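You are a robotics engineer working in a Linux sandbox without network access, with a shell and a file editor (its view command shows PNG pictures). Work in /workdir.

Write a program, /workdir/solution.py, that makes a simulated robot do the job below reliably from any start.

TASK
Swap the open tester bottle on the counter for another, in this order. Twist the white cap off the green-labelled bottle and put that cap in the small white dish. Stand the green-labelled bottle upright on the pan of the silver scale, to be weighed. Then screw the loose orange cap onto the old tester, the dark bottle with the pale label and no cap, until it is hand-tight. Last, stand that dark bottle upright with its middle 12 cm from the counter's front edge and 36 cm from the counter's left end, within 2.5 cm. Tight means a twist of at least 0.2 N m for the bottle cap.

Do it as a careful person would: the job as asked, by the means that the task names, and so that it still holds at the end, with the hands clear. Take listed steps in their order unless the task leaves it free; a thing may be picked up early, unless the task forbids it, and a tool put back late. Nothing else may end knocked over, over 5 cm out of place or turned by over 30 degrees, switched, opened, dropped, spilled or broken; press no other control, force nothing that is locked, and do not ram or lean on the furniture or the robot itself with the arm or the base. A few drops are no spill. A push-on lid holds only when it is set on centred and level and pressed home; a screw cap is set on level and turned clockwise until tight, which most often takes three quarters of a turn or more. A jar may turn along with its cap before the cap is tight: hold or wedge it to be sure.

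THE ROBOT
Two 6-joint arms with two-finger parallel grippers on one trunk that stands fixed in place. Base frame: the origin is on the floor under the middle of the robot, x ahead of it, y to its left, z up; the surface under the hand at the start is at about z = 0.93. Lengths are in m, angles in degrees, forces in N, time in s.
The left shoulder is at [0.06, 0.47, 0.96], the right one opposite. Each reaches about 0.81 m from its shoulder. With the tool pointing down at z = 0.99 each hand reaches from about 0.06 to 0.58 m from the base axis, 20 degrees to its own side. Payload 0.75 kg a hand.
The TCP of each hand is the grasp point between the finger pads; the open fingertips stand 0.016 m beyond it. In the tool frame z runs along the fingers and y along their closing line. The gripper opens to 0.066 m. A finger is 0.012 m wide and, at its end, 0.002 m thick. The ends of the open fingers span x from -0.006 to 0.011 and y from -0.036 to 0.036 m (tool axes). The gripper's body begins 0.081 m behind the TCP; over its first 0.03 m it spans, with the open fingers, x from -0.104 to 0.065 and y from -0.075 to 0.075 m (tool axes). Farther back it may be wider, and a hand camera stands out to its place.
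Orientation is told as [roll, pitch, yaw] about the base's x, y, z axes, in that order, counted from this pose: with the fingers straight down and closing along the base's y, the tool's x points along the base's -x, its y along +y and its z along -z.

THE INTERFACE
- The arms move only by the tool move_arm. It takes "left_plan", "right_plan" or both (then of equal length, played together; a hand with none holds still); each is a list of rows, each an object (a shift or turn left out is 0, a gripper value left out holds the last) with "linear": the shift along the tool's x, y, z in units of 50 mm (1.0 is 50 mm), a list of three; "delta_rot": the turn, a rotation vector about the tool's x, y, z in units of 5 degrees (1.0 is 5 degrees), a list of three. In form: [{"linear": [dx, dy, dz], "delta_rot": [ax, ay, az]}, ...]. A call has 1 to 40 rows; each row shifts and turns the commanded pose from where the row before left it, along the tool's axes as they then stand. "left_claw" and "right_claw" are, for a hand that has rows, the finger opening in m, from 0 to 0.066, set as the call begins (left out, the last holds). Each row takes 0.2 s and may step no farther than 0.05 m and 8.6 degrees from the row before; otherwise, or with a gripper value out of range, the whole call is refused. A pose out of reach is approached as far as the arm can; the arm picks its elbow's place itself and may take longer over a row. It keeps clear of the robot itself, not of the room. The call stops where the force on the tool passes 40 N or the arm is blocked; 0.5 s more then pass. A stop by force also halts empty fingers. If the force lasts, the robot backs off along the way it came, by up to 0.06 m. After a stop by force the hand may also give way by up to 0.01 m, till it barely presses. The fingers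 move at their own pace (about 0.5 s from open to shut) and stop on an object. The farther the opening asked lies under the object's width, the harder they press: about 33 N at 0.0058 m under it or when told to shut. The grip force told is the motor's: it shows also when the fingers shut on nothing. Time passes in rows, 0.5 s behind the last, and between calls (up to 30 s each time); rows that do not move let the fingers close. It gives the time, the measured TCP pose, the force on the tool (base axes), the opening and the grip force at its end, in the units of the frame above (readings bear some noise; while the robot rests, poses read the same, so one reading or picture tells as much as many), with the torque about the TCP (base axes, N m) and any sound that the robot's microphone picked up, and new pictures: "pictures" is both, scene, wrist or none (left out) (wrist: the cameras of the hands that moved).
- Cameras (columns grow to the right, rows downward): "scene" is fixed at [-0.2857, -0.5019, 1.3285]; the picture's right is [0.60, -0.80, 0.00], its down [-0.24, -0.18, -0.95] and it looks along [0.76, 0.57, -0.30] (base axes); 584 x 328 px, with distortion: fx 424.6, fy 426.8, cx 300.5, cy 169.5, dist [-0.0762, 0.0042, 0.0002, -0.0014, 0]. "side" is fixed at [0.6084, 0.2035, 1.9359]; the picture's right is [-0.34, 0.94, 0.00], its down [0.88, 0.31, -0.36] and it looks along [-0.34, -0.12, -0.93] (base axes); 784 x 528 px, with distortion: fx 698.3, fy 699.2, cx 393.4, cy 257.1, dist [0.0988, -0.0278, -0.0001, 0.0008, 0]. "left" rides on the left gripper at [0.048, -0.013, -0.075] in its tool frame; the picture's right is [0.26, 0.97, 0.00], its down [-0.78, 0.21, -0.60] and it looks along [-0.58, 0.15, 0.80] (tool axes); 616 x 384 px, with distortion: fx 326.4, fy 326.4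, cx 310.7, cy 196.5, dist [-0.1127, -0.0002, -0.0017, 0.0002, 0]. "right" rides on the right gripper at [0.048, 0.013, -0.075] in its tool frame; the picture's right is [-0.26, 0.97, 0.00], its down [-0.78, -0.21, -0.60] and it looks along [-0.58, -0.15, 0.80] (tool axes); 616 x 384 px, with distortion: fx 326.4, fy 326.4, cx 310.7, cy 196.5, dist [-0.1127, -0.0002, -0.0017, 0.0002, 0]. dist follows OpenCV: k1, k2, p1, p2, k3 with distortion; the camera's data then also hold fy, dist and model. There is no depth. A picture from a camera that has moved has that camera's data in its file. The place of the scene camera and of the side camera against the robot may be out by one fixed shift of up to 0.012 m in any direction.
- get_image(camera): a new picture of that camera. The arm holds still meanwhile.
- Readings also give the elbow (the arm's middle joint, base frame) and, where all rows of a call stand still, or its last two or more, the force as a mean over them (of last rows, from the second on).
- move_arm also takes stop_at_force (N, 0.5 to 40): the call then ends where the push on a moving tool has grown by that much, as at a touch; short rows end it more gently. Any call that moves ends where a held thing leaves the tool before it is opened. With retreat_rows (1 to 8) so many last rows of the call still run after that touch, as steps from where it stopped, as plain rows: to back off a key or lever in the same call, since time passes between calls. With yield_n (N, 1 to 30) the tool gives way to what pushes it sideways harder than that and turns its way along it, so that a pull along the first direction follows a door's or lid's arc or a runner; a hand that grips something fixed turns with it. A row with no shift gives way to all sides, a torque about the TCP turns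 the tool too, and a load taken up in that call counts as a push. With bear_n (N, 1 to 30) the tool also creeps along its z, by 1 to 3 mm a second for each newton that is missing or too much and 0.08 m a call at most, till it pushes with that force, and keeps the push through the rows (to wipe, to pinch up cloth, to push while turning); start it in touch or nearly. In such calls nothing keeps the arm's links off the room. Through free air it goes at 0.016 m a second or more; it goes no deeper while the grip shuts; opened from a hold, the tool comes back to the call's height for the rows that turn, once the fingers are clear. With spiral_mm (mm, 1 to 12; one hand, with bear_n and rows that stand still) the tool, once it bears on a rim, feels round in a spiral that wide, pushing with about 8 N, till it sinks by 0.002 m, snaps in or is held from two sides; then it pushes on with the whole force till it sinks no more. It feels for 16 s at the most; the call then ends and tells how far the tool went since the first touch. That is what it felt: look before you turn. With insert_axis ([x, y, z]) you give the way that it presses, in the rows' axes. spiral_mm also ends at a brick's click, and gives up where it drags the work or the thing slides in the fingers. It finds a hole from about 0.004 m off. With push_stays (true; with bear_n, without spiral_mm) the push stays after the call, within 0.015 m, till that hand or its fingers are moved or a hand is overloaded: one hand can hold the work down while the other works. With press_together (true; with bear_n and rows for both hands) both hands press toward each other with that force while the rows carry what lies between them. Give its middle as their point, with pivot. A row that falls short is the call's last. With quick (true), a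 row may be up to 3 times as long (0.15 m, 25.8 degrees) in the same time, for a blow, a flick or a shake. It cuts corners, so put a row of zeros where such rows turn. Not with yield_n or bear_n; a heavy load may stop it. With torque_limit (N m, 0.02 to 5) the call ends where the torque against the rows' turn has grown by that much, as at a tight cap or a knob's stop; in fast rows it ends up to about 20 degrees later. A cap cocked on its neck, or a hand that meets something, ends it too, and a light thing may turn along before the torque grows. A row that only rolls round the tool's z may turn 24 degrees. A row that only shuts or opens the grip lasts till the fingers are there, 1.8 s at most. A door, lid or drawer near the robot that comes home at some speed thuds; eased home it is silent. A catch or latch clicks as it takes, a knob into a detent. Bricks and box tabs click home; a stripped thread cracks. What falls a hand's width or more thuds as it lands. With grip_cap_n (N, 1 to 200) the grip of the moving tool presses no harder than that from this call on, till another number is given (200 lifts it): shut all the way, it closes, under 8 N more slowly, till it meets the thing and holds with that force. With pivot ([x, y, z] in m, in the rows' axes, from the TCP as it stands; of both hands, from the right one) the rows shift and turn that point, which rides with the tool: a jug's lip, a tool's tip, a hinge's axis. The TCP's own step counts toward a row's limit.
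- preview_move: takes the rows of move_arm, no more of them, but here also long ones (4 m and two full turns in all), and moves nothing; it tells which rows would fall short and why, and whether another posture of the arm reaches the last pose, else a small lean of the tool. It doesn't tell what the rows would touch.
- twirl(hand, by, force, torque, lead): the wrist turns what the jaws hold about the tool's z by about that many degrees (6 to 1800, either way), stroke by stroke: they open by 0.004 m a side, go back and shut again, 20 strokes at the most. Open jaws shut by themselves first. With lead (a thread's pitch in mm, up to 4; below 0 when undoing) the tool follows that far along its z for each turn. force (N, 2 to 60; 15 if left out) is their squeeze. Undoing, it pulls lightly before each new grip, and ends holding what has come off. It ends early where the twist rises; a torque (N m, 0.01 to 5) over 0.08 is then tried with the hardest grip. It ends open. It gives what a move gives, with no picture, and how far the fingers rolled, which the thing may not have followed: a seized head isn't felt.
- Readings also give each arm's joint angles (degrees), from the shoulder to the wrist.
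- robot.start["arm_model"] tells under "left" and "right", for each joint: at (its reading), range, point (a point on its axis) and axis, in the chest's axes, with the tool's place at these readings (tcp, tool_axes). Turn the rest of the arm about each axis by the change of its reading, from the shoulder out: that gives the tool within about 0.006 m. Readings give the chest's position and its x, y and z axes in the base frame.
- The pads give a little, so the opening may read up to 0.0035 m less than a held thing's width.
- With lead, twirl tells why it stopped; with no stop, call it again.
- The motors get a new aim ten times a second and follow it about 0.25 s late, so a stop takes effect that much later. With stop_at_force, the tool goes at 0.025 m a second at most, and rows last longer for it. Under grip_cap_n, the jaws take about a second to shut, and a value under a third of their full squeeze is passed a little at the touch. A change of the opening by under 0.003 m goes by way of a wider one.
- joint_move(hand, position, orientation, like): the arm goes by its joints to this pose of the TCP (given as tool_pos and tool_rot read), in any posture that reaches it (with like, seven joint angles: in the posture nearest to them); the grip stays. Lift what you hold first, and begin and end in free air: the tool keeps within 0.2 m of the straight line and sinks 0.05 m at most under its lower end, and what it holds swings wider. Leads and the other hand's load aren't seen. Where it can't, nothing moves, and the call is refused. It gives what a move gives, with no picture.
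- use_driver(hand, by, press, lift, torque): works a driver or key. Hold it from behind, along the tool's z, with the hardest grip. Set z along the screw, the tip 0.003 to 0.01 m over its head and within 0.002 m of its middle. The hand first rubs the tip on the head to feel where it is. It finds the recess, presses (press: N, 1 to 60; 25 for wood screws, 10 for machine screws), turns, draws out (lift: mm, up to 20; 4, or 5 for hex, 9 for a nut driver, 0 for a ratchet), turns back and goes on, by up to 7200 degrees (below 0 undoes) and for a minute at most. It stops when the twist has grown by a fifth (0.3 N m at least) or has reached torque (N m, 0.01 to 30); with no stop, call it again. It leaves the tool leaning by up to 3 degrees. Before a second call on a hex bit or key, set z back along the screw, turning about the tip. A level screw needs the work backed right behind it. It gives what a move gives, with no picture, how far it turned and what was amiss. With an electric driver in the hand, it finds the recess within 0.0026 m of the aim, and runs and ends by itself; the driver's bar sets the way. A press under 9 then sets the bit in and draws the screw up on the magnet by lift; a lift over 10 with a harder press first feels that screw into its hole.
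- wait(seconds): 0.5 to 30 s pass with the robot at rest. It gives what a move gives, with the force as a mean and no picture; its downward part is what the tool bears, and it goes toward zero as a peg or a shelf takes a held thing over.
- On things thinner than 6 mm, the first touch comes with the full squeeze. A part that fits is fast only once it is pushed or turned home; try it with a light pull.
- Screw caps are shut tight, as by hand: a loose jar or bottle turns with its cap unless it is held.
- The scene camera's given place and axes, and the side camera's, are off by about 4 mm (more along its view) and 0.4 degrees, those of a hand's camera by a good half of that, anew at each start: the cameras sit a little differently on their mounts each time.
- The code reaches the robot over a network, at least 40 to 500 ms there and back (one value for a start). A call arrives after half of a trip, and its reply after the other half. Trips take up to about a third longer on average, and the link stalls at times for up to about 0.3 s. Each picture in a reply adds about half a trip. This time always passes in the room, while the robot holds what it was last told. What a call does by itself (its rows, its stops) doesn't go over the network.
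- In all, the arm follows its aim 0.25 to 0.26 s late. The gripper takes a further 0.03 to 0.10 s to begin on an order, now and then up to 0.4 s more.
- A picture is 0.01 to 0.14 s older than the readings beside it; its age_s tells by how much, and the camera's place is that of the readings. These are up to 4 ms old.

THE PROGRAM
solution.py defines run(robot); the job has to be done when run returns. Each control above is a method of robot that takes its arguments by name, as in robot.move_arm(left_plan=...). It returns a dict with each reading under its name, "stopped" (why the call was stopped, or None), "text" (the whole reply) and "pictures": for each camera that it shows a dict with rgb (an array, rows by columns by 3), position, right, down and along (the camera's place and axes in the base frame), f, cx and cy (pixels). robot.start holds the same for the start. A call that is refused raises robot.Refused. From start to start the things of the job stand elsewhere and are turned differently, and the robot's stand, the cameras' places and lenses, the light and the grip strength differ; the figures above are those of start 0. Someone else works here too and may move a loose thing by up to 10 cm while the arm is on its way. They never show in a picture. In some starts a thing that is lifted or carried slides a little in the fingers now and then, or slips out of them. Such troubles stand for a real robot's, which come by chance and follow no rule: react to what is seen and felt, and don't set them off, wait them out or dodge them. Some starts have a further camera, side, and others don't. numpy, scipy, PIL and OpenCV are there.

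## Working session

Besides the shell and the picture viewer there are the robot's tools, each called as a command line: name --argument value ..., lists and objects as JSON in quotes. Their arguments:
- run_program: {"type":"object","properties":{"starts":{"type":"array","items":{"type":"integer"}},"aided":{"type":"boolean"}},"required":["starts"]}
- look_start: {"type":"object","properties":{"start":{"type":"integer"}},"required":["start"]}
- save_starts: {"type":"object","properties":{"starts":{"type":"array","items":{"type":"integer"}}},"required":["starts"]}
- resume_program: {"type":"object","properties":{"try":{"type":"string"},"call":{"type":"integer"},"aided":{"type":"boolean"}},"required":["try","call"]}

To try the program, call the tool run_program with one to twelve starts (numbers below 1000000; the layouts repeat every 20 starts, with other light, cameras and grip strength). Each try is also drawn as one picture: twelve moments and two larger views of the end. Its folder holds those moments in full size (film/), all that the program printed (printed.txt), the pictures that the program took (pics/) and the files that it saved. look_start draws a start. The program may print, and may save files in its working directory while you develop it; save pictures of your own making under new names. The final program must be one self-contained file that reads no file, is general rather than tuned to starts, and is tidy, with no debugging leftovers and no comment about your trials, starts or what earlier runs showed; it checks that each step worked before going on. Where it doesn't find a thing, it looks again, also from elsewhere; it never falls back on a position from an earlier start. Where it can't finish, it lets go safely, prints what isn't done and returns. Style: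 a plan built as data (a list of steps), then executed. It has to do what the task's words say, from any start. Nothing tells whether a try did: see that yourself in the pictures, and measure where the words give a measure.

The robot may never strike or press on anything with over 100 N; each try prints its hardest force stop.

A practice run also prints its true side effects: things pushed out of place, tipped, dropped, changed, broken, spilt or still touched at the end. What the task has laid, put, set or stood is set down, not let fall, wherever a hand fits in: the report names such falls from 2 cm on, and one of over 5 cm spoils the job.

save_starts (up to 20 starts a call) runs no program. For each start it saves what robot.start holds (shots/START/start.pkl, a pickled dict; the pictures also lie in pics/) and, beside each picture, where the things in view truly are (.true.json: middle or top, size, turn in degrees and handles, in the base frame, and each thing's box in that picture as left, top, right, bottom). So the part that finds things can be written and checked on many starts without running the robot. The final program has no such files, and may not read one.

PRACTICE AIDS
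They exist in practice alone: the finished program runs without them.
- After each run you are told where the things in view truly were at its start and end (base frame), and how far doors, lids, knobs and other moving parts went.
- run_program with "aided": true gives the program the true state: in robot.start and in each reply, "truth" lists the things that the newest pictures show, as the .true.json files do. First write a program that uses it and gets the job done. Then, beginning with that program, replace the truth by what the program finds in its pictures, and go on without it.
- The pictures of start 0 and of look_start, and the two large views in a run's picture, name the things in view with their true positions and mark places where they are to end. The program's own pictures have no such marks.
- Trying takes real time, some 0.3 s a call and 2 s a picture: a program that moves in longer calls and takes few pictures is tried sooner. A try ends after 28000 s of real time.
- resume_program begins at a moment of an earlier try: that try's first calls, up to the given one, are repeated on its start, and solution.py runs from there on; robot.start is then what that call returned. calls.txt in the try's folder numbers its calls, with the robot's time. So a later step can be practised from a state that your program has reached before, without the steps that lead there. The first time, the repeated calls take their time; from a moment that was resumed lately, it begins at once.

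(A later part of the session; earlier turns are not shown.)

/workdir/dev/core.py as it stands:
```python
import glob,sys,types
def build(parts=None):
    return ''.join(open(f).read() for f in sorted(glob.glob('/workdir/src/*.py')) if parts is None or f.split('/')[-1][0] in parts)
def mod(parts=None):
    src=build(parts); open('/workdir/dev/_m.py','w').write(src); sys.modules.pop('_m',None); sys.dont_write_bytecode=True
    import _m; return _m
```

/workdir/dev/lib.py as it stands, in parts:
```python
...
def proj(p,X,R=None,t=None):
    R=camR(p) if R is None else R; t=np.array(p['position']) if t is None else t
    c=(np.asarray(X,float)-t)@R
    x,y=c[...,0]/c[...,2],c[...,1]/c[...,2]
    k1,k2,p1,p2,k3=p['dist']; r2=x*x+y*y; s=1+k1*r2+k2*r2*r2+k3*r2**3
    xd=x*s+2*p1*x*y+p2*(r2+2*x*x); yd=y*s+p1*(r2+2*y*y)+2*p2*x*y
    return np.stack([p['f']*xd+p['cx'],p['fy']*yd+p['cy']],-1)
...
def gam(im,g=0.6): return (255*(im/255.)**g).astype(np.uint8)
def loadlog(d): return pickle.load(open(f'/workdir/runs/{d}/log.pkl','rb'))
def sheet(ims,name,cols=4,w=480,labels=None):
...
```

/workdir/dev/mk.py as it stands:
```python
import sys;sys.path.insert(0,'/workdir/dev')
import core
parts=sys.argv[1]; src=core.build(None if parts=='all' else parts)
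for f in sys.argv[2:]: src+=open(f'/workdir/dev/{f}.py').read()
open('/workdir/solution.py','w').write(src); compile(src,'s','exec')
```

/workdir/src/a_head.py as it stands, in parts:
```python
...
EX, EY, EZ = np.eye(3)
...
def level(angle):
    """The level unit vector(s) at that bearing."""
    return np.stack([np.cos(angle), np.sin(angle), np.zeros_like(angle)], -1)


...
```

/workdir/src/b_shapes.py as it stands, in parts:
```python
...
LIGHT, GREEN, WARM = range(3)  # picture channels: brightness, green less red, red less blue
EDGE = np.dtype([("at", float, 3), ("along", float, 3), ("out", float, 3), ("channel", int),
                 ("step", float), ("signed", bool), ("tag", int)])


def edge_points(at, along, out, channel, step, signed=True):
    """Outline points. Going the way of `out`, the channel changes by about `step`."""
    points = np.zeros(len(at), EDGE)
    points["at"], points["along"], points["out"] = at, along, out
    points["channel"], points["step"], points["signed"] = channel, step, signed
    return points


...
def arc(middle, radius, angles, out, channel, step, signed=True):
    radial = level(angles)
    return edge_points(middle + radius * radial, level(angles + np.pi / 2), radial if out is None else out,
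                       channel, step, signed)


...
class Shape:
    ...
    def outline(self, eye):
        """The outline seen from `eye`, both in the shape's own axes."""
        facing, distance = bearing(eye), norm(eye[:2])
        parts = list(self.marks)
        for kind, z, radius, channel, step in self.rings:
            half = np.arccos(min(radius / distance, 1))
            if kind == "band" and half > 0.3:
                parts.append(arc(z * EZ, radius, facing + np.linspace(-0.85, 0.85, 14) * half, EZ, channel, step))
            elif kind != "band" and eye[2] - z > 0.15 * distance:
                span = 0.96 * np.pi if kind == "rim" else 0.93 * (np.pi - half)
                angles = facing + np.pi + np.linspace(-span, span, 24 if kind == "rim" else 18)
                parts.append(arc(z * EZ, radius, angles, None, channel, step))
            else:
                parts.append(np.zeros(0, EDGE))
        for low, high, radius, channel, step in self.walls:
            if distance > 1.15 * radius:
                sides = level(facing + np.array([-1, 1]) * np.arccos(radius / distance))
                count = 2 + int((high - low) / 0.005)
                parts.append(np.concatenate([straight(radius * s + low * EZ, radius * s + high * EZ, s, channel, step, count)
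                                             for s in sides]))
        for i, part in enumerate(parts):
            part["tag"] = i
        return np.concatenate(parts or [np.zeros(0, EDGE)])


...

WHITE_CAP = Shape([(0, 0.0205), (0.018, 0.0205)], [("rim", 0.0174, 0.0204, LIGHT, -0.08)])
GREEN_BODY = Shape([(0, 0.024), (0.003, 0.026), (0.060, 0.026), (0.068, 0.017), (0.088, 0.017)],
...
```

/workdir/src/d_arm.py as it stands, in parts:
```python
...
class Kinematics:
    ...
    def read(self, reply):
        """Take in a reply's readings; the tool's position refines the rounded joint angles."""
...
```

run_program --starts '[0]' --aided true

```text
start 0: the program ran to its end; ended at 99 s after 50 calls; force stops 0; side effects: spirulina shelf is still touched; picture: runs/007_start0/film.png
truly, at the start (base frame, m): spirulina bottle middle [0.45, -0.06, 0.974], turned -90.0 degrees; bottle cap middle [0.45, -0.06, 1.013], turned -90.0 degrees; sample dish middle [0.396, -0.262, 0.947], turned 54.0 degrees; scale pan top [0.498, 0.12, 0.948], turned -90.0 degrees; lutein bottle middle [0.56, -0.1, 0.979], turned -90.0 degrees; stocking counter top [0.61, -0.501, 0.93], turned -90.0 degrees; scale tare button middle [0.394, 0.065, 0.949], slid to -0.0 (shut 0.0, open 0.002); bottle cap middle [0.57, -0.21, 0.936], turned -90.0 degrees; bottle cap middle [0.545, -0.45, 1.036], turned -30.0 degrees; collagen bottle middle [0.545, -0.45, 0.987], turned -30.0 degrees; bottle cap middle [0.675, -0.18, 1.008], turned 66.0 degrees; scale middle [0.48, 0.12, 0.939], turned -90.0 degrees; bottle cap middle [0.67, -0.33, 1.008], turned -80.0 degrees; sample bottle middle [0.675, -0.18, 0.971], turned 66.0 degrees; sample bottle middle [0.67, -0.33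, 0.971], turned -80.0 degrees
truly, at the end (base frame, m): spirulina bottle middle [0.307, -0.117, 0.974], turned -81.0 degrees; bottle cap middle [0.307, -0.117, 1.013], turned -81.0 degrees; sample dish middle [0.396, -0.262, 0.947], turned 54.0 degrees; scale pan top [0.498, 0.12, 0.948], turned -90.0 degrees; lutein bottle middle [0.56, -0.1, 0.979], turned -90.0 degrees; stocking counter top [0.61, -0.501, 0.93], turned -90.0 degrees; scale tare button middle [0.394, 0.065, 0.949], slid to -0.0 (shut 0.0, open 0.002); bottle cap middle [0.57, -0.21, 0.936], turned -90.0 degrees; scale middle [0.48, 0.12, 0.939], turned -90.0 degrees; cards drawer middle [0.469, -0.04, 0.729], slid to 0.0 (shut 0.0, open 0.4); sample bottle middle [0.675, -0.18, 0.971], turned 66.0 degrees; bottle cap middle [0.675, -0.18, 1.008], turned 66.0 degrees; printer power switch middle [0.712, -0.074, 0.992], turned to 12.0 degrees (shut -12.0, open 12.0); bottle cap middle [0.545, -0.45, 1.036], turned -30.0 degrees; collagen bottle middle [0.545, -0.45, 0.987], turned -30.0 degrees; sample bottle middle [0.67, -0.33, 0.971], turned -80.0 degrees
truly, parts that move: scale tare button slides from 0 (shut) to 2 (open) mm: -0 at the start, -0 to -0 on the way, -0 at the end; printer power switch turns from -12 (shut) to 12 (open) degrees: 12 at the start, 12 to 12 on the way, 12 at the end; print button slides from 0 (shut) to 3 (open) mm: -0 at the start, -0 to -0 on the way, -0 at the end; cards drawer slides from 0 (shut) to 400 (open) mm: 0 at the start, 0 to 0 on the way, 0 at the end
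spot [ 0.309 -0.118  0.93 ] right
look 26 ['r'] gre* [ 3. -0.  0.] t0 dis [ 1. -1.  0.] t0 dar* [ 4. -0. -0.] t0 ora* [ 2. -1.  0.] t0
look 28 ['r'] gre* [3. 1. 0.] t0 dis [ 2. -0.  0.] t0 dar* [ 4.  0. -0.] t0 ora* [3. 0. 0.] t0
look 36 ['r'] gre* [2. 0. 0.] t0 dis [ 2. -0.  0.] t0 dar [ 4.  0. -0.] t0 ora* [3. 0. 0.] t0
moved 36 r [ 0.289 -0.146  1.079] [20.5 -0.4] open 0.0659 0.0 F [0.9, 1.7, -7.8] M [0.26, -0.32, -0.05]
look 41 ['l'] gre* [ 3. -1.  0.] t0 dis [ 3. -1.  0.] t0 dar* [ 6. -2. -0.] t0 ora [ 4. -2.  0.] t0
look 45 ['l'] gre* [ 3. -1.  0.] t0 dis [ 3. -2.  0.] t0 dar* [ 6. -2. -0.] t0 ora* [ 5. -2.  0.] t0
held 47 l [ 0.308 -0.111  0.983] [78.  0.] open 0.0509 33.3 F [-6.5, 12.1, 3.5] M [0.33, 0.21, 0.03]
spin 118.00000000000001
look 49 ['r'] gre [ 4. -1.  0.] t0 dis [ 3. -2.  0.] t0 dar [ 6. -2. -0.] t0 ora [ 5. -2.  0.] t0
Traceback (most recent call last):
  File "solution.py", line 1317, in run
    try: _run(Proxy(robot))
         ~~~~^^^^^^^^^^^^^^
  File "solution.py", line 1288, in run
    g=Grasp(T,0.096,np.zeros(3),.041,0,s0+STROKE/2,.06); approach(W,W.green,g); state('round',T); cap(W,T)
                                                         ~~~~~~~~^^^^^^^^^^^^^
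  File "solution.py", line 1103, in approach
    raise Trouble(f"the {thing.name} is not where it was")
<run_path>.Trouble: the green-labelled bottle is not where it was

calls 51 pics 18 cpu 16
```

```bash
cd /workdir; python3 dev/replay.py 007_start0 45,49; ls runs/007_start0/film
```

```text
00_0s.png
01_6s.png
02_20s.png
03_26s.png
04_33s.png
05_41s.png
06_65s.png
07_70s.png
08_78s.png
09_83s.png
10_97s.png
11_99s.png45 gre q0.62 n30/33 dar q0.81 n69/78 ora q0.48 n19/20
49 gre q0.27 n26/67 cou q0.85 n35/37
49 gre q0.27 n26/67 cou q0.85 n35/37
```

View /workdir/v/a.png

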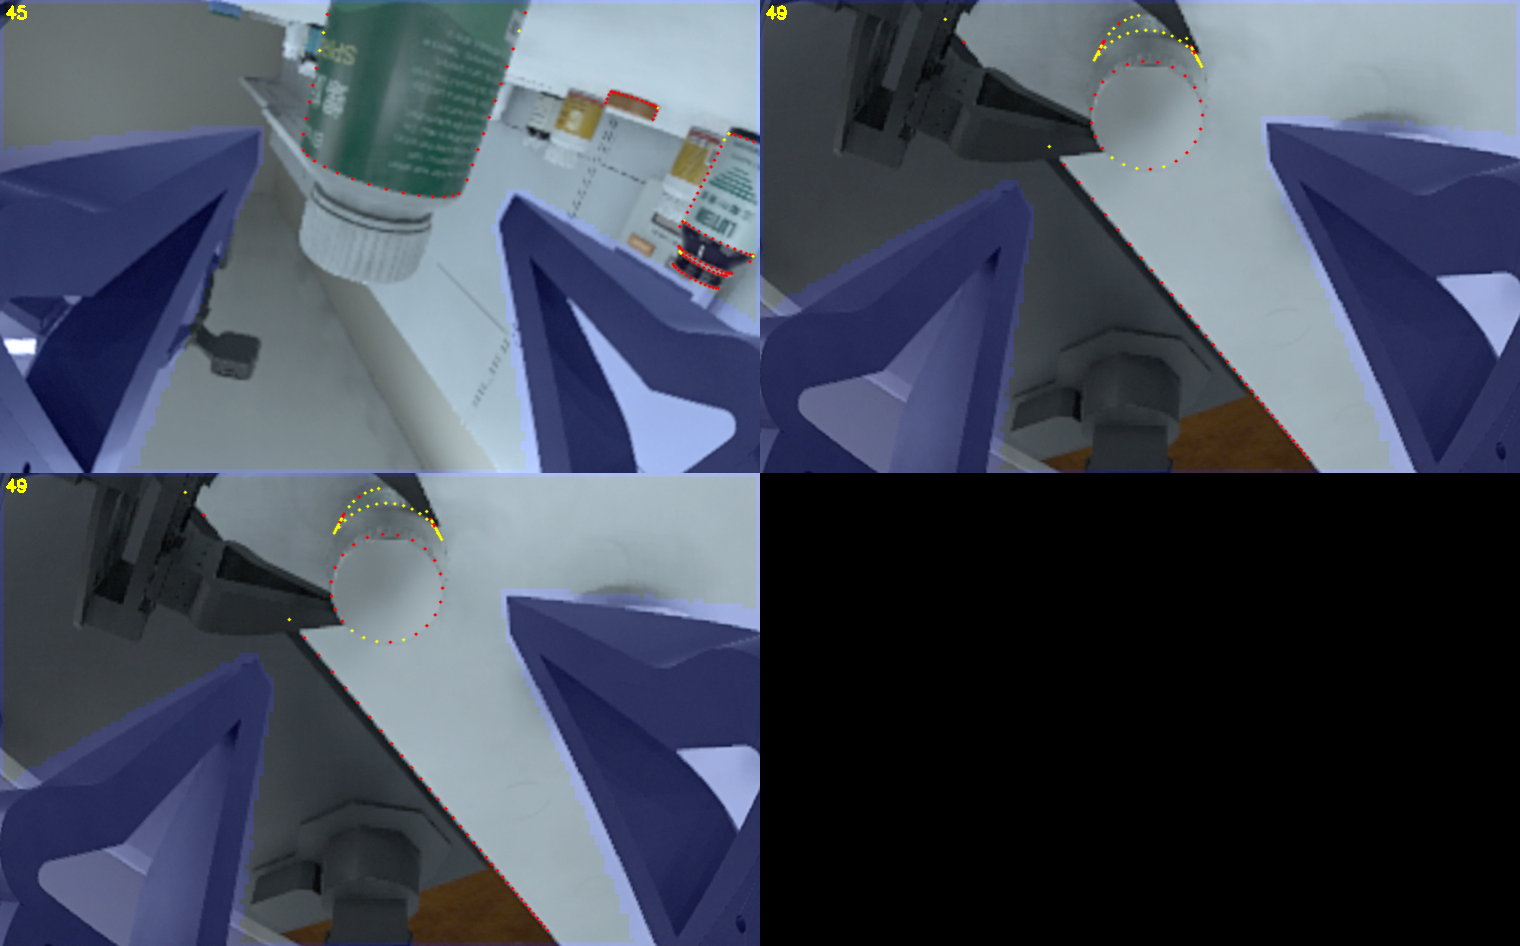

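View /workdir/runs/007_start0/film.png

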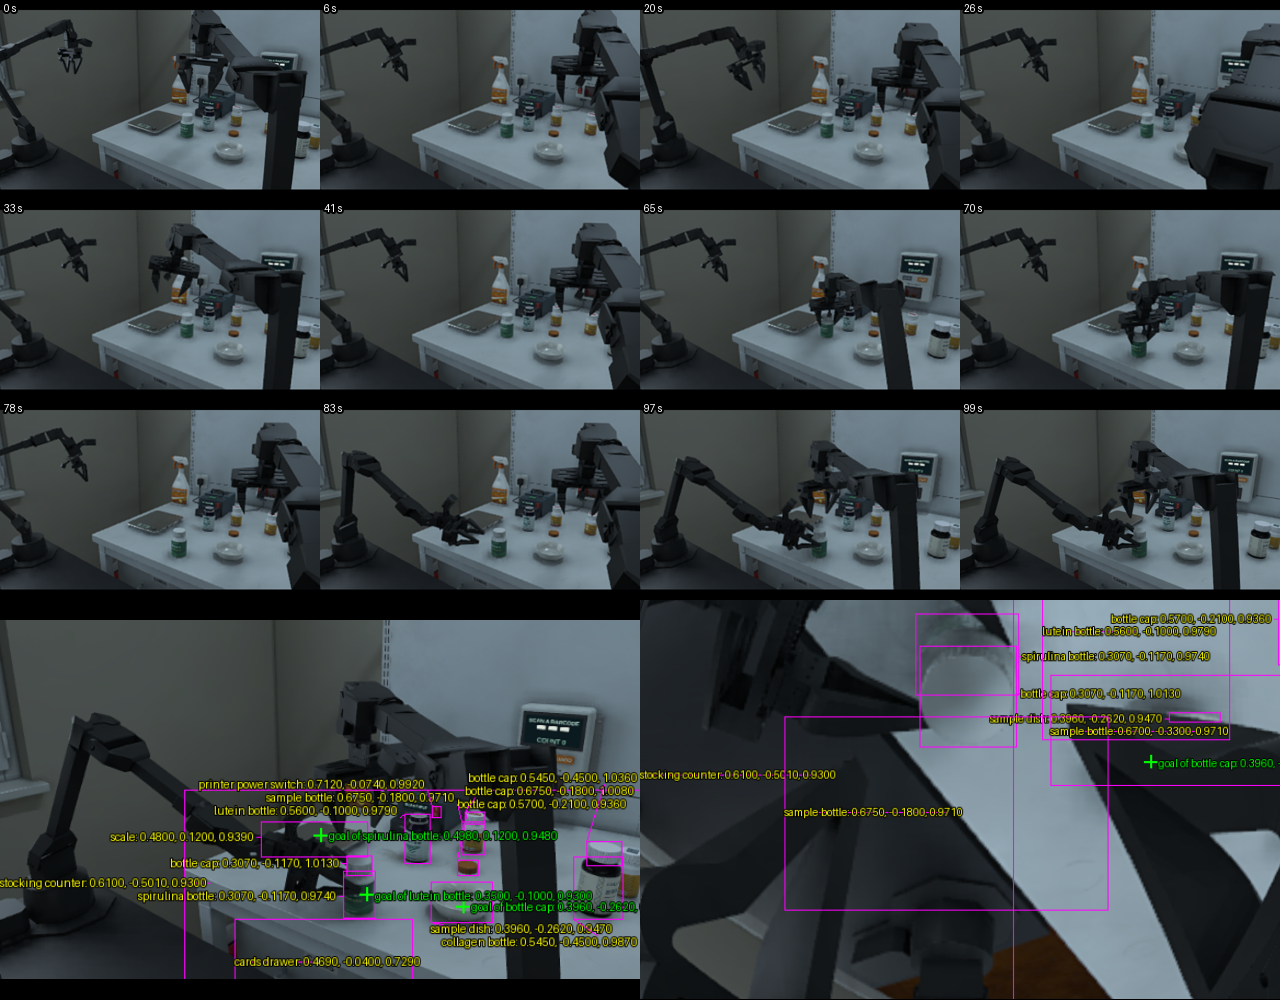

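```bash
cd /workdir; python3 - <<'E'
s=open('src/b_shapes.py').read()
old=s[s.index("        for kind, z, radius, channel, step in self.rings:"):s.index("                sides = level(")]
new='''        for kind, z, radius, *look in self.rings:
            half = np.arccos(min(radius / distance, 1))
            if kind == "band" and eye[2] - z < STEEP * (distance - radius):
                parts.append(arc(z * EZ, radius, facing + np.linspace(-0.85, 0.85, 14) * half, EZ, *look))
            elif kind != "band" and eye[2] - z > 0.15 * distance:
                span = 0.96 * np.pi if kind == "rim" else 0.93 * (np.pi - half)
                angles = facing + np.pi + np.linspace(-span, span, 24 if kind == "rim" else 18)
                parts.append(arc(z * EZ, radius, angles, None, *look))
            else:
                parts.append(np.zeros(0, EDGE))
        for low, high, radius, channel, step in self.walls:
            if eye[2] - high < STEEP * (distance - radius):
'''
s=s.replace(old,new)
s=s.replace('''def edge_points(''','''STEEP = 3.5  # a wall seen more steeply than this, in height for distance, shows no edges


def edge_points(''').replace('("tag", int)])\n\n\nSTEEP','("tag", int)])\nSTEEP')
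s=s.replace('("rim", 0.0174, 0.0204, LIGHT, -0.08)','("rim", 0.0174, 0.0204, LIGHT, 0.07, False)')
open('src/b_shapes.py','w').write(s)
E
python3 dev/replay.py 007_start0 26,28,36,41,45,49 x_a harness;  python3 dev/mk.py all x_a harness
```

```text
26 gre q0.72 n57/62 dar q0.68 n36/42 ora q0.72 n36/38 sca q0.86 n51/55 cou q0.75 n12/12
28 gre q0.64 n55/64 dar q0.71 n21/22 ora q0.59 n16/17 sca q0.81 n40/45 cou q0.75 n12/12
36 gre q0.68 n59/64 ora q0.74 n38/38 dis q0.70 n10/10 sca q0.82 n63/68 cou q0.89 n34/34
41 gre q0.68 n33/37 dar q0.81 n80/89 ora q0.46 n19/20
45 gre q0.62 n30/33 dar q0.81 n69/78 ora q0.48 n19/20
49 gre q0.66 n19/24 cou q0.85 n35/37
```

run_program --starts '[0]' --aided true

```text
start 0: the program ran to its end; ended at 105 s after 53 calls; force stops 0; side effects: spirulina shelf is still touched; picture: runs/008_start0/film.png
truly, at the start (base frame, m): spirulina bottle middle [0.45, -0.06, 0.974], turned -90.0 degrees; bottle cap middle [0.45, -0.06, 1.013], turned -90.0 degrees; sample dish middle [0.396, -0.262, 0.947], turned 54.0 degrees; scale pan top [0.498, 0.12, 0.948], turned -90.0 degrees; lutein bottle middle [0.56, -0.1, 0.979], turned -90.0 degrees; stocking counter top [0.61, -0.501, 0.93], turned -90.0 degrees; scale tare button middle [0.394, 0.065, 0.949], slid to -0.0 (shut 0.0, open 0.002); bottle cap middle [0.57, -0.21, 0.936], turned -90.0 degrees; bottle cap middle [0.545, -0.45, 1.036], turned -30.0 degrees; collagen bottle middle [0.545, -0.45, 0.987], turned -30.0 degrees; bottle cap middle [0.675, -0.18, 1.008], turned 66.0 degrees; scale middle [0.48, 0.12, 0.939], turned -90.0 degrees; bottle cap middle [0.67, -0.33, 1.008], turned -80.0 degrees; sample bottle middle [0.675, -0.18, 0.971], turned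 66.0 degrees; sample bottle middle [0.67, -0.33, 0.971], turned -80.0 degrees
truly, at the end (base frame, m): spirulina bottle middle [0.328, -0.118, 0.974], turned -83.0 degrees; bottle cap middle [0.328, -0.118, 1.013], turned -83.0 degrees; sample dish middle [0.396, -0.262, 0.947], turned 54.0 degrees; scale pan top [0.498, 0.12, 0.948], turned -90.0 degrees; lutein bottle middle [0.56, -0.1, 0.979], turned -90.0 degrees; stocking counter top [0.61, -0.501, 0.93], turned -90.0 degrees; scale tare button middle [0.394, 0.065, 0.949], slid to -0.0 (shut 0.0, open 0.002); bottle cap middle [0.57, -0.21, 0.936], turned -90.0 degrees; scale middle [0.48, 0.12, 0.939], turned -90.0 degrees; cards drawer middle [0.469, -0.04, 0.729], slid to 0.0 (shut 0.0, open 0.4); bottle cap middle [0.675, -0.18, 1.008], turned 66.0 degrees; sample bottle middle [0.675, -0.18, 0.971], turned 66.0 degrees; printer power switch middle [0.712, -0.074, 0.992], turned to 12.0 degrees (shut -12.0, open 12.0); bottle cap middle [0.545, -0.45, 1.036], turned -30.0 degrees; collagen bottle middle [0.545, -0.45, 0.987], turned -30.0 degrees; bottle cap middle [0.67, -0.33, 1.008], turned -80.0 degrees
truly, parts that move: scale tare button slides from 0 (shut) to 2 (open) mm: -0 at the start, -0 to -0 on the way, -0 at the end; printer power switch turns from -12 (shut) to 12 (open) degrees: 12 at the start, 12 to 12 on the way, 12 at the end; print button slides from 0 (shut) to 3 (open) mm: -0 at the start, -0 to -0 on the way, -0 at the end; cards drawer slides from 0 (shut) to 400 (open) mm: 0 at the start, 0 to 0 on the way, 0 at the end
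spot [ 0.329 -0.118  0.93 ] right
look 26 ['r'] gre* [3. 1. 0.] t0 dis [ 2. -0.  0.] t0 dar* [ 4.  0. -0.] t0 ora* [ 3. -0.  0.] t0
look 28 ['r'] gre* [3. 1. 0.] t0 dis [2. 0. 0.] t0 dar* [ 4.  1. -0.] t0 ora* [3. 0. 0.] t0
look 37 ['r'] gre* [2. 0. 0.] t0 dis [2. 0. 0.] t0 dar [ 4.  1. -0.] t0 ora* [3. 0. 0.] t0
moved 37 r [ 0.309 -0.144  1.081] [20.3 -0.3] open 0.0658 0.1 F [2.5, 3.7, -6.0] M [0.25, -0.21, 0.01]
look 42 ['l'] gre* [ 4. -1.  0.] t0 dis [ 3. -1.  0.] t0 dar* [ 6. -1. -0.] t0 ora* [ 4. -2.  0.] t0
look 44 ['l'] gre* [ 4. -2.  0.] t0 dis [ 3. -2.  0.] t0 dar* [ 6. -2. -0.] t0 ora* [ 5. -2.  0.] t0
held 46 l [ 0.329 -0.113  0.983] [78.  -0.2] open 0.051 32.8 F [-5.5, 11.9, 0.0] M [-0.21, -0.14, 0.03]
spin 117.5005163910104
look 48 ['r'] gre* [ 3. -2. -0.] t0 dis [ 3. -2.  0.] t0 dar [ 6. -2. -0.] t0 ora [ 5. -2.  0.] t0
look 50 ['r'] gre* [ 4. -2.  1.] t0 dis [ 3. -2.  0.] t0 dar [ 6. -2. -0.] t0 ora [ 5. -2.  0.] t0
round 52 r [ 0.333 -0.121  1.027] [  0.1 162.5] open 0.0658 0.0 F [12.6, 17.4, 4.8] M [-0.33, 0.17, 0.03]
Traceback (most recent call last):
  File "solution.py", line 1318, in run
    try: _run(Proxy(robot))
         ~~~~^^^^^^^^^^^^^^
  File "solution.py", line 1289, in run
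    g=Grasp(T,0.096,np.zeros(3),.041,0,s0+STROKE/2,.06); approach(W,W.green,g); state('round',T); cap(W,T)
                                                                                                  ~~~^^^^^
  File "solution.py", line 1279, in cap
    a.play([STILL],pictures='both'); print('   caps',[(t['name'][:3],t['centre'],t['yaw'],t['tilt']) for t in LOG[-1][2]['truth'] if apart(t['centre'],a.stance()[:3])<.03 and t['name']!='stocking counter'])
                                                                                                                                           ~^^^^^^^^^^
KeyError: 'centre'

calls 54 pics 21 cpu 19
```

```bash
cd /workdir; sed -i "s/if apart(t\['centre'\],a.stance()\[:3\])<.03 and t\['name'\]!='stocking counter'/if 'tilt' in t and 'centre' in t and apart(t['centre'],a.stance()[:3])<.03/" dev/x_a.py; python3 dev/mk.py all x_a harness
```

```text
(no output)
```

run_program --starts '[0]' --aided true

```text
start 0: the program ran to its end; ended at 191 s after 105 calls; force stops 0; side effects: spirulina shelf is still touched; picture: runs/009_start0/film.png
truly, at the start (base frame, m): spirulina bottle middle [0.45, -0.06, 0.974], turned -90.0 degrees; bottle cap middle [0.45, -0.06, 1.013], turned -90.0 degrees; sample dish middle [0.396, -0.262, 0.947], turned 54.0 degrees; scale pan top [0.498, 0.12, 0.948], turned -90.0 degrees; lutein bottle middle [0.56, -0.1, 0.979], turned -90.0 degrees; stocking counter top [0.61, -0.501, 0.93], turned -90.0 degrees; scale tare button middle [0.394, 0.065, 0.949], slid to -0.0 (shut 0.0, open 0.002); bottle cap middle [0.57, -0.21, 0.936], turned -90.0 degrees; bottle cap middle [0.545, -0.45, 1.036], turned -30.0 degrees; collagen bottle middle [0.545, -0.45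, 0.987], turned -30.0 degrees; bottle cap middle [0.675, -0.18, 1.008], turned 66.0 degrees; scale middle [0.48, 0.12, 0.939], turned -90.0 degrees; bottle cap middle [0.67, -0.33, 1.008], turned -80.0 degrees; sample bottle middle [0.675, -0.18, 0.971], turned 66.0 degrees; sample bottle middle [0.67, -0.33, 0.971], turned -80.0 degrees
truly, at the end (base frame, m): spirulina bottle middle [0.329, -0.118, 0.974], turned -84.0 degrees; bottle cap middle [0.329, -0.118, 1.017], turned 95.0 degrees; sample dish middle [0.396, -0.262, 0.947], turned 54.0 degrees; scale pan top [0.498, 0.12, 0.948], turned -90.0 degrees; lutein bottle middle [0.56, -0.1, 0.979], turned -90.0 degrees; stocking counter top [0.61, -0.501, 0.93], turned -90.0 degrees; scale tare button middle [0.394, 0.065, 0.949], slid to -0.0 (shut 0.0, open 0.002); bottle cap middle [0.57, -0.21, 0.936], turned -90.0 degrees; scale middle [0.48, 0.12, 0.939], turned -90.0 degrees; cards drawer middle [0.469, -0.04, 0.729], slid to 0.0 (shut 0.0, open 0.4); bottle cap middle [0.675, -0.18, 1.008], turned 66.0 degrees; sample bottle middle [0.675, -0.18, 0.971], turned 66.0 degrees; printer power switch middle [0.712, -0.074, 0.992], turned to 12.0 degrees (shut -12.0, open 12.0); bottle cap middle [0.545, -0.45, 1.036], turned -30.0 degrees; collagen bottle middle [0.545, -0.45, 0.987], turned -30.0 degrees; bottle cap middle [0.67, -0.33, 1.008], turned -80.0 degrees
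truly, parts that move: scale tare button slides from 0 (shut) to 2 (open) mm: -0 at the start, -0 to -0 on the way, -0 at the end; printer power switch turns from -12 (shut) to 12 (open) degrees: 12 at the start, 12 to 12 on the way, 12 at the end; print button slides from 0 (shut) to 3 (open) mm: -0 at the start, -0 to -0 on the way, -0 at the end; cards drawer slides from 0 (shut) to 400 (open) mm: 0 at the start, 0 to 0 on the way, 0 at the end
0.15]
pulled 73 r [ 0.333 -0.12   1.028] [-0.2 73. ] open 0.039 32.9 F [-12.6, -16.2, -5.9] M [0.26, -0.38, -0.07]
    73 l [ 0.33  -0.112  0.984] [78.2 -0.2] open 0.0508 32.8 F [-0.6, 0.6, 1.9] M [0.03, 0.06, 0.04]
   caps [('spi', [0.329, -0.118, 0.975], -84.0, 1), ('bot', [0.329, -0.118, 1.017], -174.0, 1)]
True
shut 79 r [ 0.332 -0.121  1.025] [ -0.4 162.9] open 0.0399 33.3 F [5.9, 5.0, 9.2] M [-0.07, 0.3, -0.01]
half 80 r [ 0.333 -0.121  1.025] [ -0.3 118.2] open 0.0399 33.1 F [1.8, 0.9, 6.1] M [0.21, 0.03, -0.07]
turned 81 r [ 0.333 -0.121  1.026] [-0.2 73.1] open 0.0399 33.2 F [1.3, 2.3, 6.2] M [0.09, -0.17, -0.1]
pulled 82 r [ 0.333 -0.121  1.026] [-0.6 73. ] open 0.0399 32.6 F [-9.3, -11.5, -9.2] M [0.66, -0.27, -0.07]
    82 l [ 0.328 -0.113  0.983] [78.1 -0.3] open 0.0508 33.1 F [0.5, 0.4, 1.2] M [-0.05, 0.01, -0.03]
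   caps [('spi', [0.328, -0.119, 0.975], -84.0, 1), ('bot', [0.328, -0.118, 1.017], -85.0, 1)]
True
shut 87 r [ 0.332 -0.12   1.026] [ -0.1 162.8] open 0.0389 33.1 F [-1.8, -2.9, 0.8] M [0.0, 0.12, 0.04]
half 88 r [ 0.332 -0.119  1.027] [ -0.2 118.4] open 0.0389 32.4 F [-10.5, -13.6, 0.3] M [0.5, -0.12, -0.09]
turned 89 r [ 0.332 -0.12   1.027] [-0.2 73.5] open 0.0389 33.3 F [1.9, 1.6, 9.7] M [0.03, 0.32, -0.08]
pulled 90 r [ 0.332 -0.12   1.028] [-0.4 72.9] open 0.0389 32.5 F [-12.5, -15.8, -12.1] M [0.6, -0.25, -0.04]
    90 l [ 0.329 -0.113  0.984] [78.2 -0.2] open 0.0508 32.7 F [0.0, 0.3, 1.4] M [0.09, 0.11, 0.0]
   caps [('spi', [0.329, -0.118, 0.975], -84.0, 1), ('bot', [0.329, -0.118, 1.018], 5.0, 1)]
True
shut 95 r [ 0.333 -0.12   1.026] [ -0.  162.7] open 0.0399 32.9 F [1.7, 3.4, 10.6] M [-0.27, 0.36, 0.06]
half 96 r [ 0.333 -0.12   1.026] [  0.1 118.1] open 0.0399 32.8 F [-4.7, -5.3, 2.2] M [0.27, -0.12, -0.02]
turned 97 r [ 0.334 -0.12   1.026] [ 0.1 73. ] open 0.0399 33.5 F [-2.3, -1.4, 5.4] M [0.29, -0.19, -0.07]
pulled 98 r [ 0.334 -0.12   1.03 ] [-0.1 72.9] open 0.0399 33.5 F [-10.3, -13.5, -8.4] M [0.39, -0.15, 0.01]
    98 l [ 0.33  -0.112  0.983] [78.   0.2] open 0.0508 33.2 F [0.7, 0.7, 1.7] M [0.06, 0.06, 0.04]
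   caps [('spi', [0.329, -0.118, 0.974], -84.0, 0), ('bot', [0.329, -0.118, 1.021], 95.0, 0)]
up 103 r [ 0.333 -0.12   1.053] [-0.2 72.9] open 0.0517 0.2 F [-2.4, -2.4, 0.3] M [-0.3, 0.08, -0.08]
   caps [('spi', [0.329, -0.118, 0.974], -84.0, 0), ('bot', [0.329, -0.118, 1.017], 95.0, 0)]
   caps [('spi', [0.329, -0.118, 0.974], -84.0, 0), ('bot', [0.329, -0.118, 1.017], 95.0, 0)]
calls 106 pics 37 cpu 20
```

```bash
cd /workdir; sed -n '/^round/,/^pulled 73/p' runs/009_start0/printed.txt; python3 - <<'E'
import sys; sys.path.insert(0,'/workdir/dev')
import lib,cv2,numpy as np
L=lib.loadlog('009_start0')
P=[(i,h,p) for i,(n,a,r) in enumerate(L) for h,p in r['pictures'].items() if i>50]
print([(i,h) for i,h,p in P])
def crop(p):
    u=lib.proj(p,[.329,-.118,1.06]).astype(int); return lib.gam(p['rgb'][max(u[1]-70,0):u[1]+70,u[0]-130:u[0]+95],.55)
S=[x for x in P if x[1]=='scene']; R=[x for x in P if x[1]!='scene']
lib.sheet([crop(S[0][2]),crop(S[1][2]),lib.gam(R[0][2]['rgb'],.7),lib.gam(R[-3][2]['rgb'],.7),lib.gam(R[-2][2]['rgb'],.7),lib.gam(R[-1][2]['rgb'],.7)],'a',2,700)
E
```

```text
round 52 r [ 0.333 -0.12   1.026] [ -0.  162.7] open 0.0657 0.0 F [13.5, 17.2, 4.9] M [-0.36, 0.13, 0.02]
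   caps [('spi', [0.327, -0.117, 0.974], -84.0, 0), ('bot', [0.327, -0.117, 1.013], -84.0, 0)]
True
shut 54 r [ 0.332 -0.119  1.026] [  0.1 163. ] open 0.039 33.2 F [10.3, 14.4, 3.0] M [-0.23, 0.33, -0.03]
half 55 r [ 0.332 -0.119  1.027] [  0.2 118. ] open 0.039 33.2 F [10.5, 15.4, 3.9] M [-0.24, 0.32, -0.12]
turned 56 r [ 0.332 -0.12   1.027] [ 0.2 73.3] open 0.039 32.7 F [6.8, 7.2, 12.6] M [-0.06, 0.4, -0.08]
pulled 57 r [ 0.332 -0.12   1.028] [-0.5 73.1] open 0.039 33.0 F [-8.6, -14.8, -3.3] M [0.42, 0.01, -0.07]
    57 l [ 0.329 -0.112  0.984] [78.3 -0.2] open 0.0508 32.8 F [-3.0, 3.8, 1.6] M [-0.18, -0.09, 0.02]
   caps [('spi', [0.328, -0.118, 0.975], -84.0, 1), ('bot', [0.328, -0.117, 1.015], 6.0, 1)]
True
shut 62 r [ 0.333 -0.118  1.027] [ -0.  162.9] open 0.04 33.2 F [-2.7, -4.7, 0.8] M [0.02, 0.2, 0.08]
half 63 r [ 0.333 -0.118  1.027] [ -0.1 118.2] open 0.04 33.4 F [-12.1, -14.6, 0.8] M [0.4, -0.17, -0.05]
turned 64 r [ 0.333 -0.119  1.028] [-0.1 73.5] open 0.04 32.9 F [-9.2, -11.3, 0.1] M [0.14, 0.29, -0.11]
pulled 65 r [ 0.334 -0.118  1.028] [-0.6 73.3] open 0.04 33.2 F [-14.1, -17.5, -12.8] M [0.62, -0.19, -0.08]
    65 l [ 0.331 -0.112  0.984] [78.2 -0.5] open 0.0508 32.6 F [0.4, 4.2, 1.7] M [0.02, 0.08, -0.02]
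   caps [('spi', [0.33, -0.117, 0.975], -84.0, 1), ('bot', [0.331, -0.117, 1.016], 96.0, 1)]
True
shut 70 r [ 0.333 -0.12   1.026] [  0.  162.7] open 0.039 33.2 F [10.0, 12.4, 1.6] M [-0.25, 0.37, -0.01]
half 71 r [ 0.333 -0.12   1.027] [  0.  118.5] open 0.039 32.8 F [4.0, 5.3, -0.4] M [0.24, -0.17, -0.08]
turned 72 r [ 0.333 -0.12   1.027] [ 0.1 73.4] open 0.039 33.1 F [6.1, 9.9, 1.1] M [0.02, 0.08, -0.15]
pulled 73 r [ 0.333 -0.12   1.028] [-0.2 73. ] open 0.039 32.9 F [-12.6, -16.2, -5.9] M [0.26, -0.38, -0.07]
[(53, 'scene'), (53, 'right'), (58, 'scene'), (58, 'right'), (66, 'scene'), (66, 'right'), (74, 'scene'), (74, 'right'), (83, 'scene'), (83, 'right'), (91, 'scene'), (91, 'right'), (99, 'scene'), (99, 'right'), (104, 'scene'), (104, 'right'), (105, 'scene'), (105, 'left')]
```

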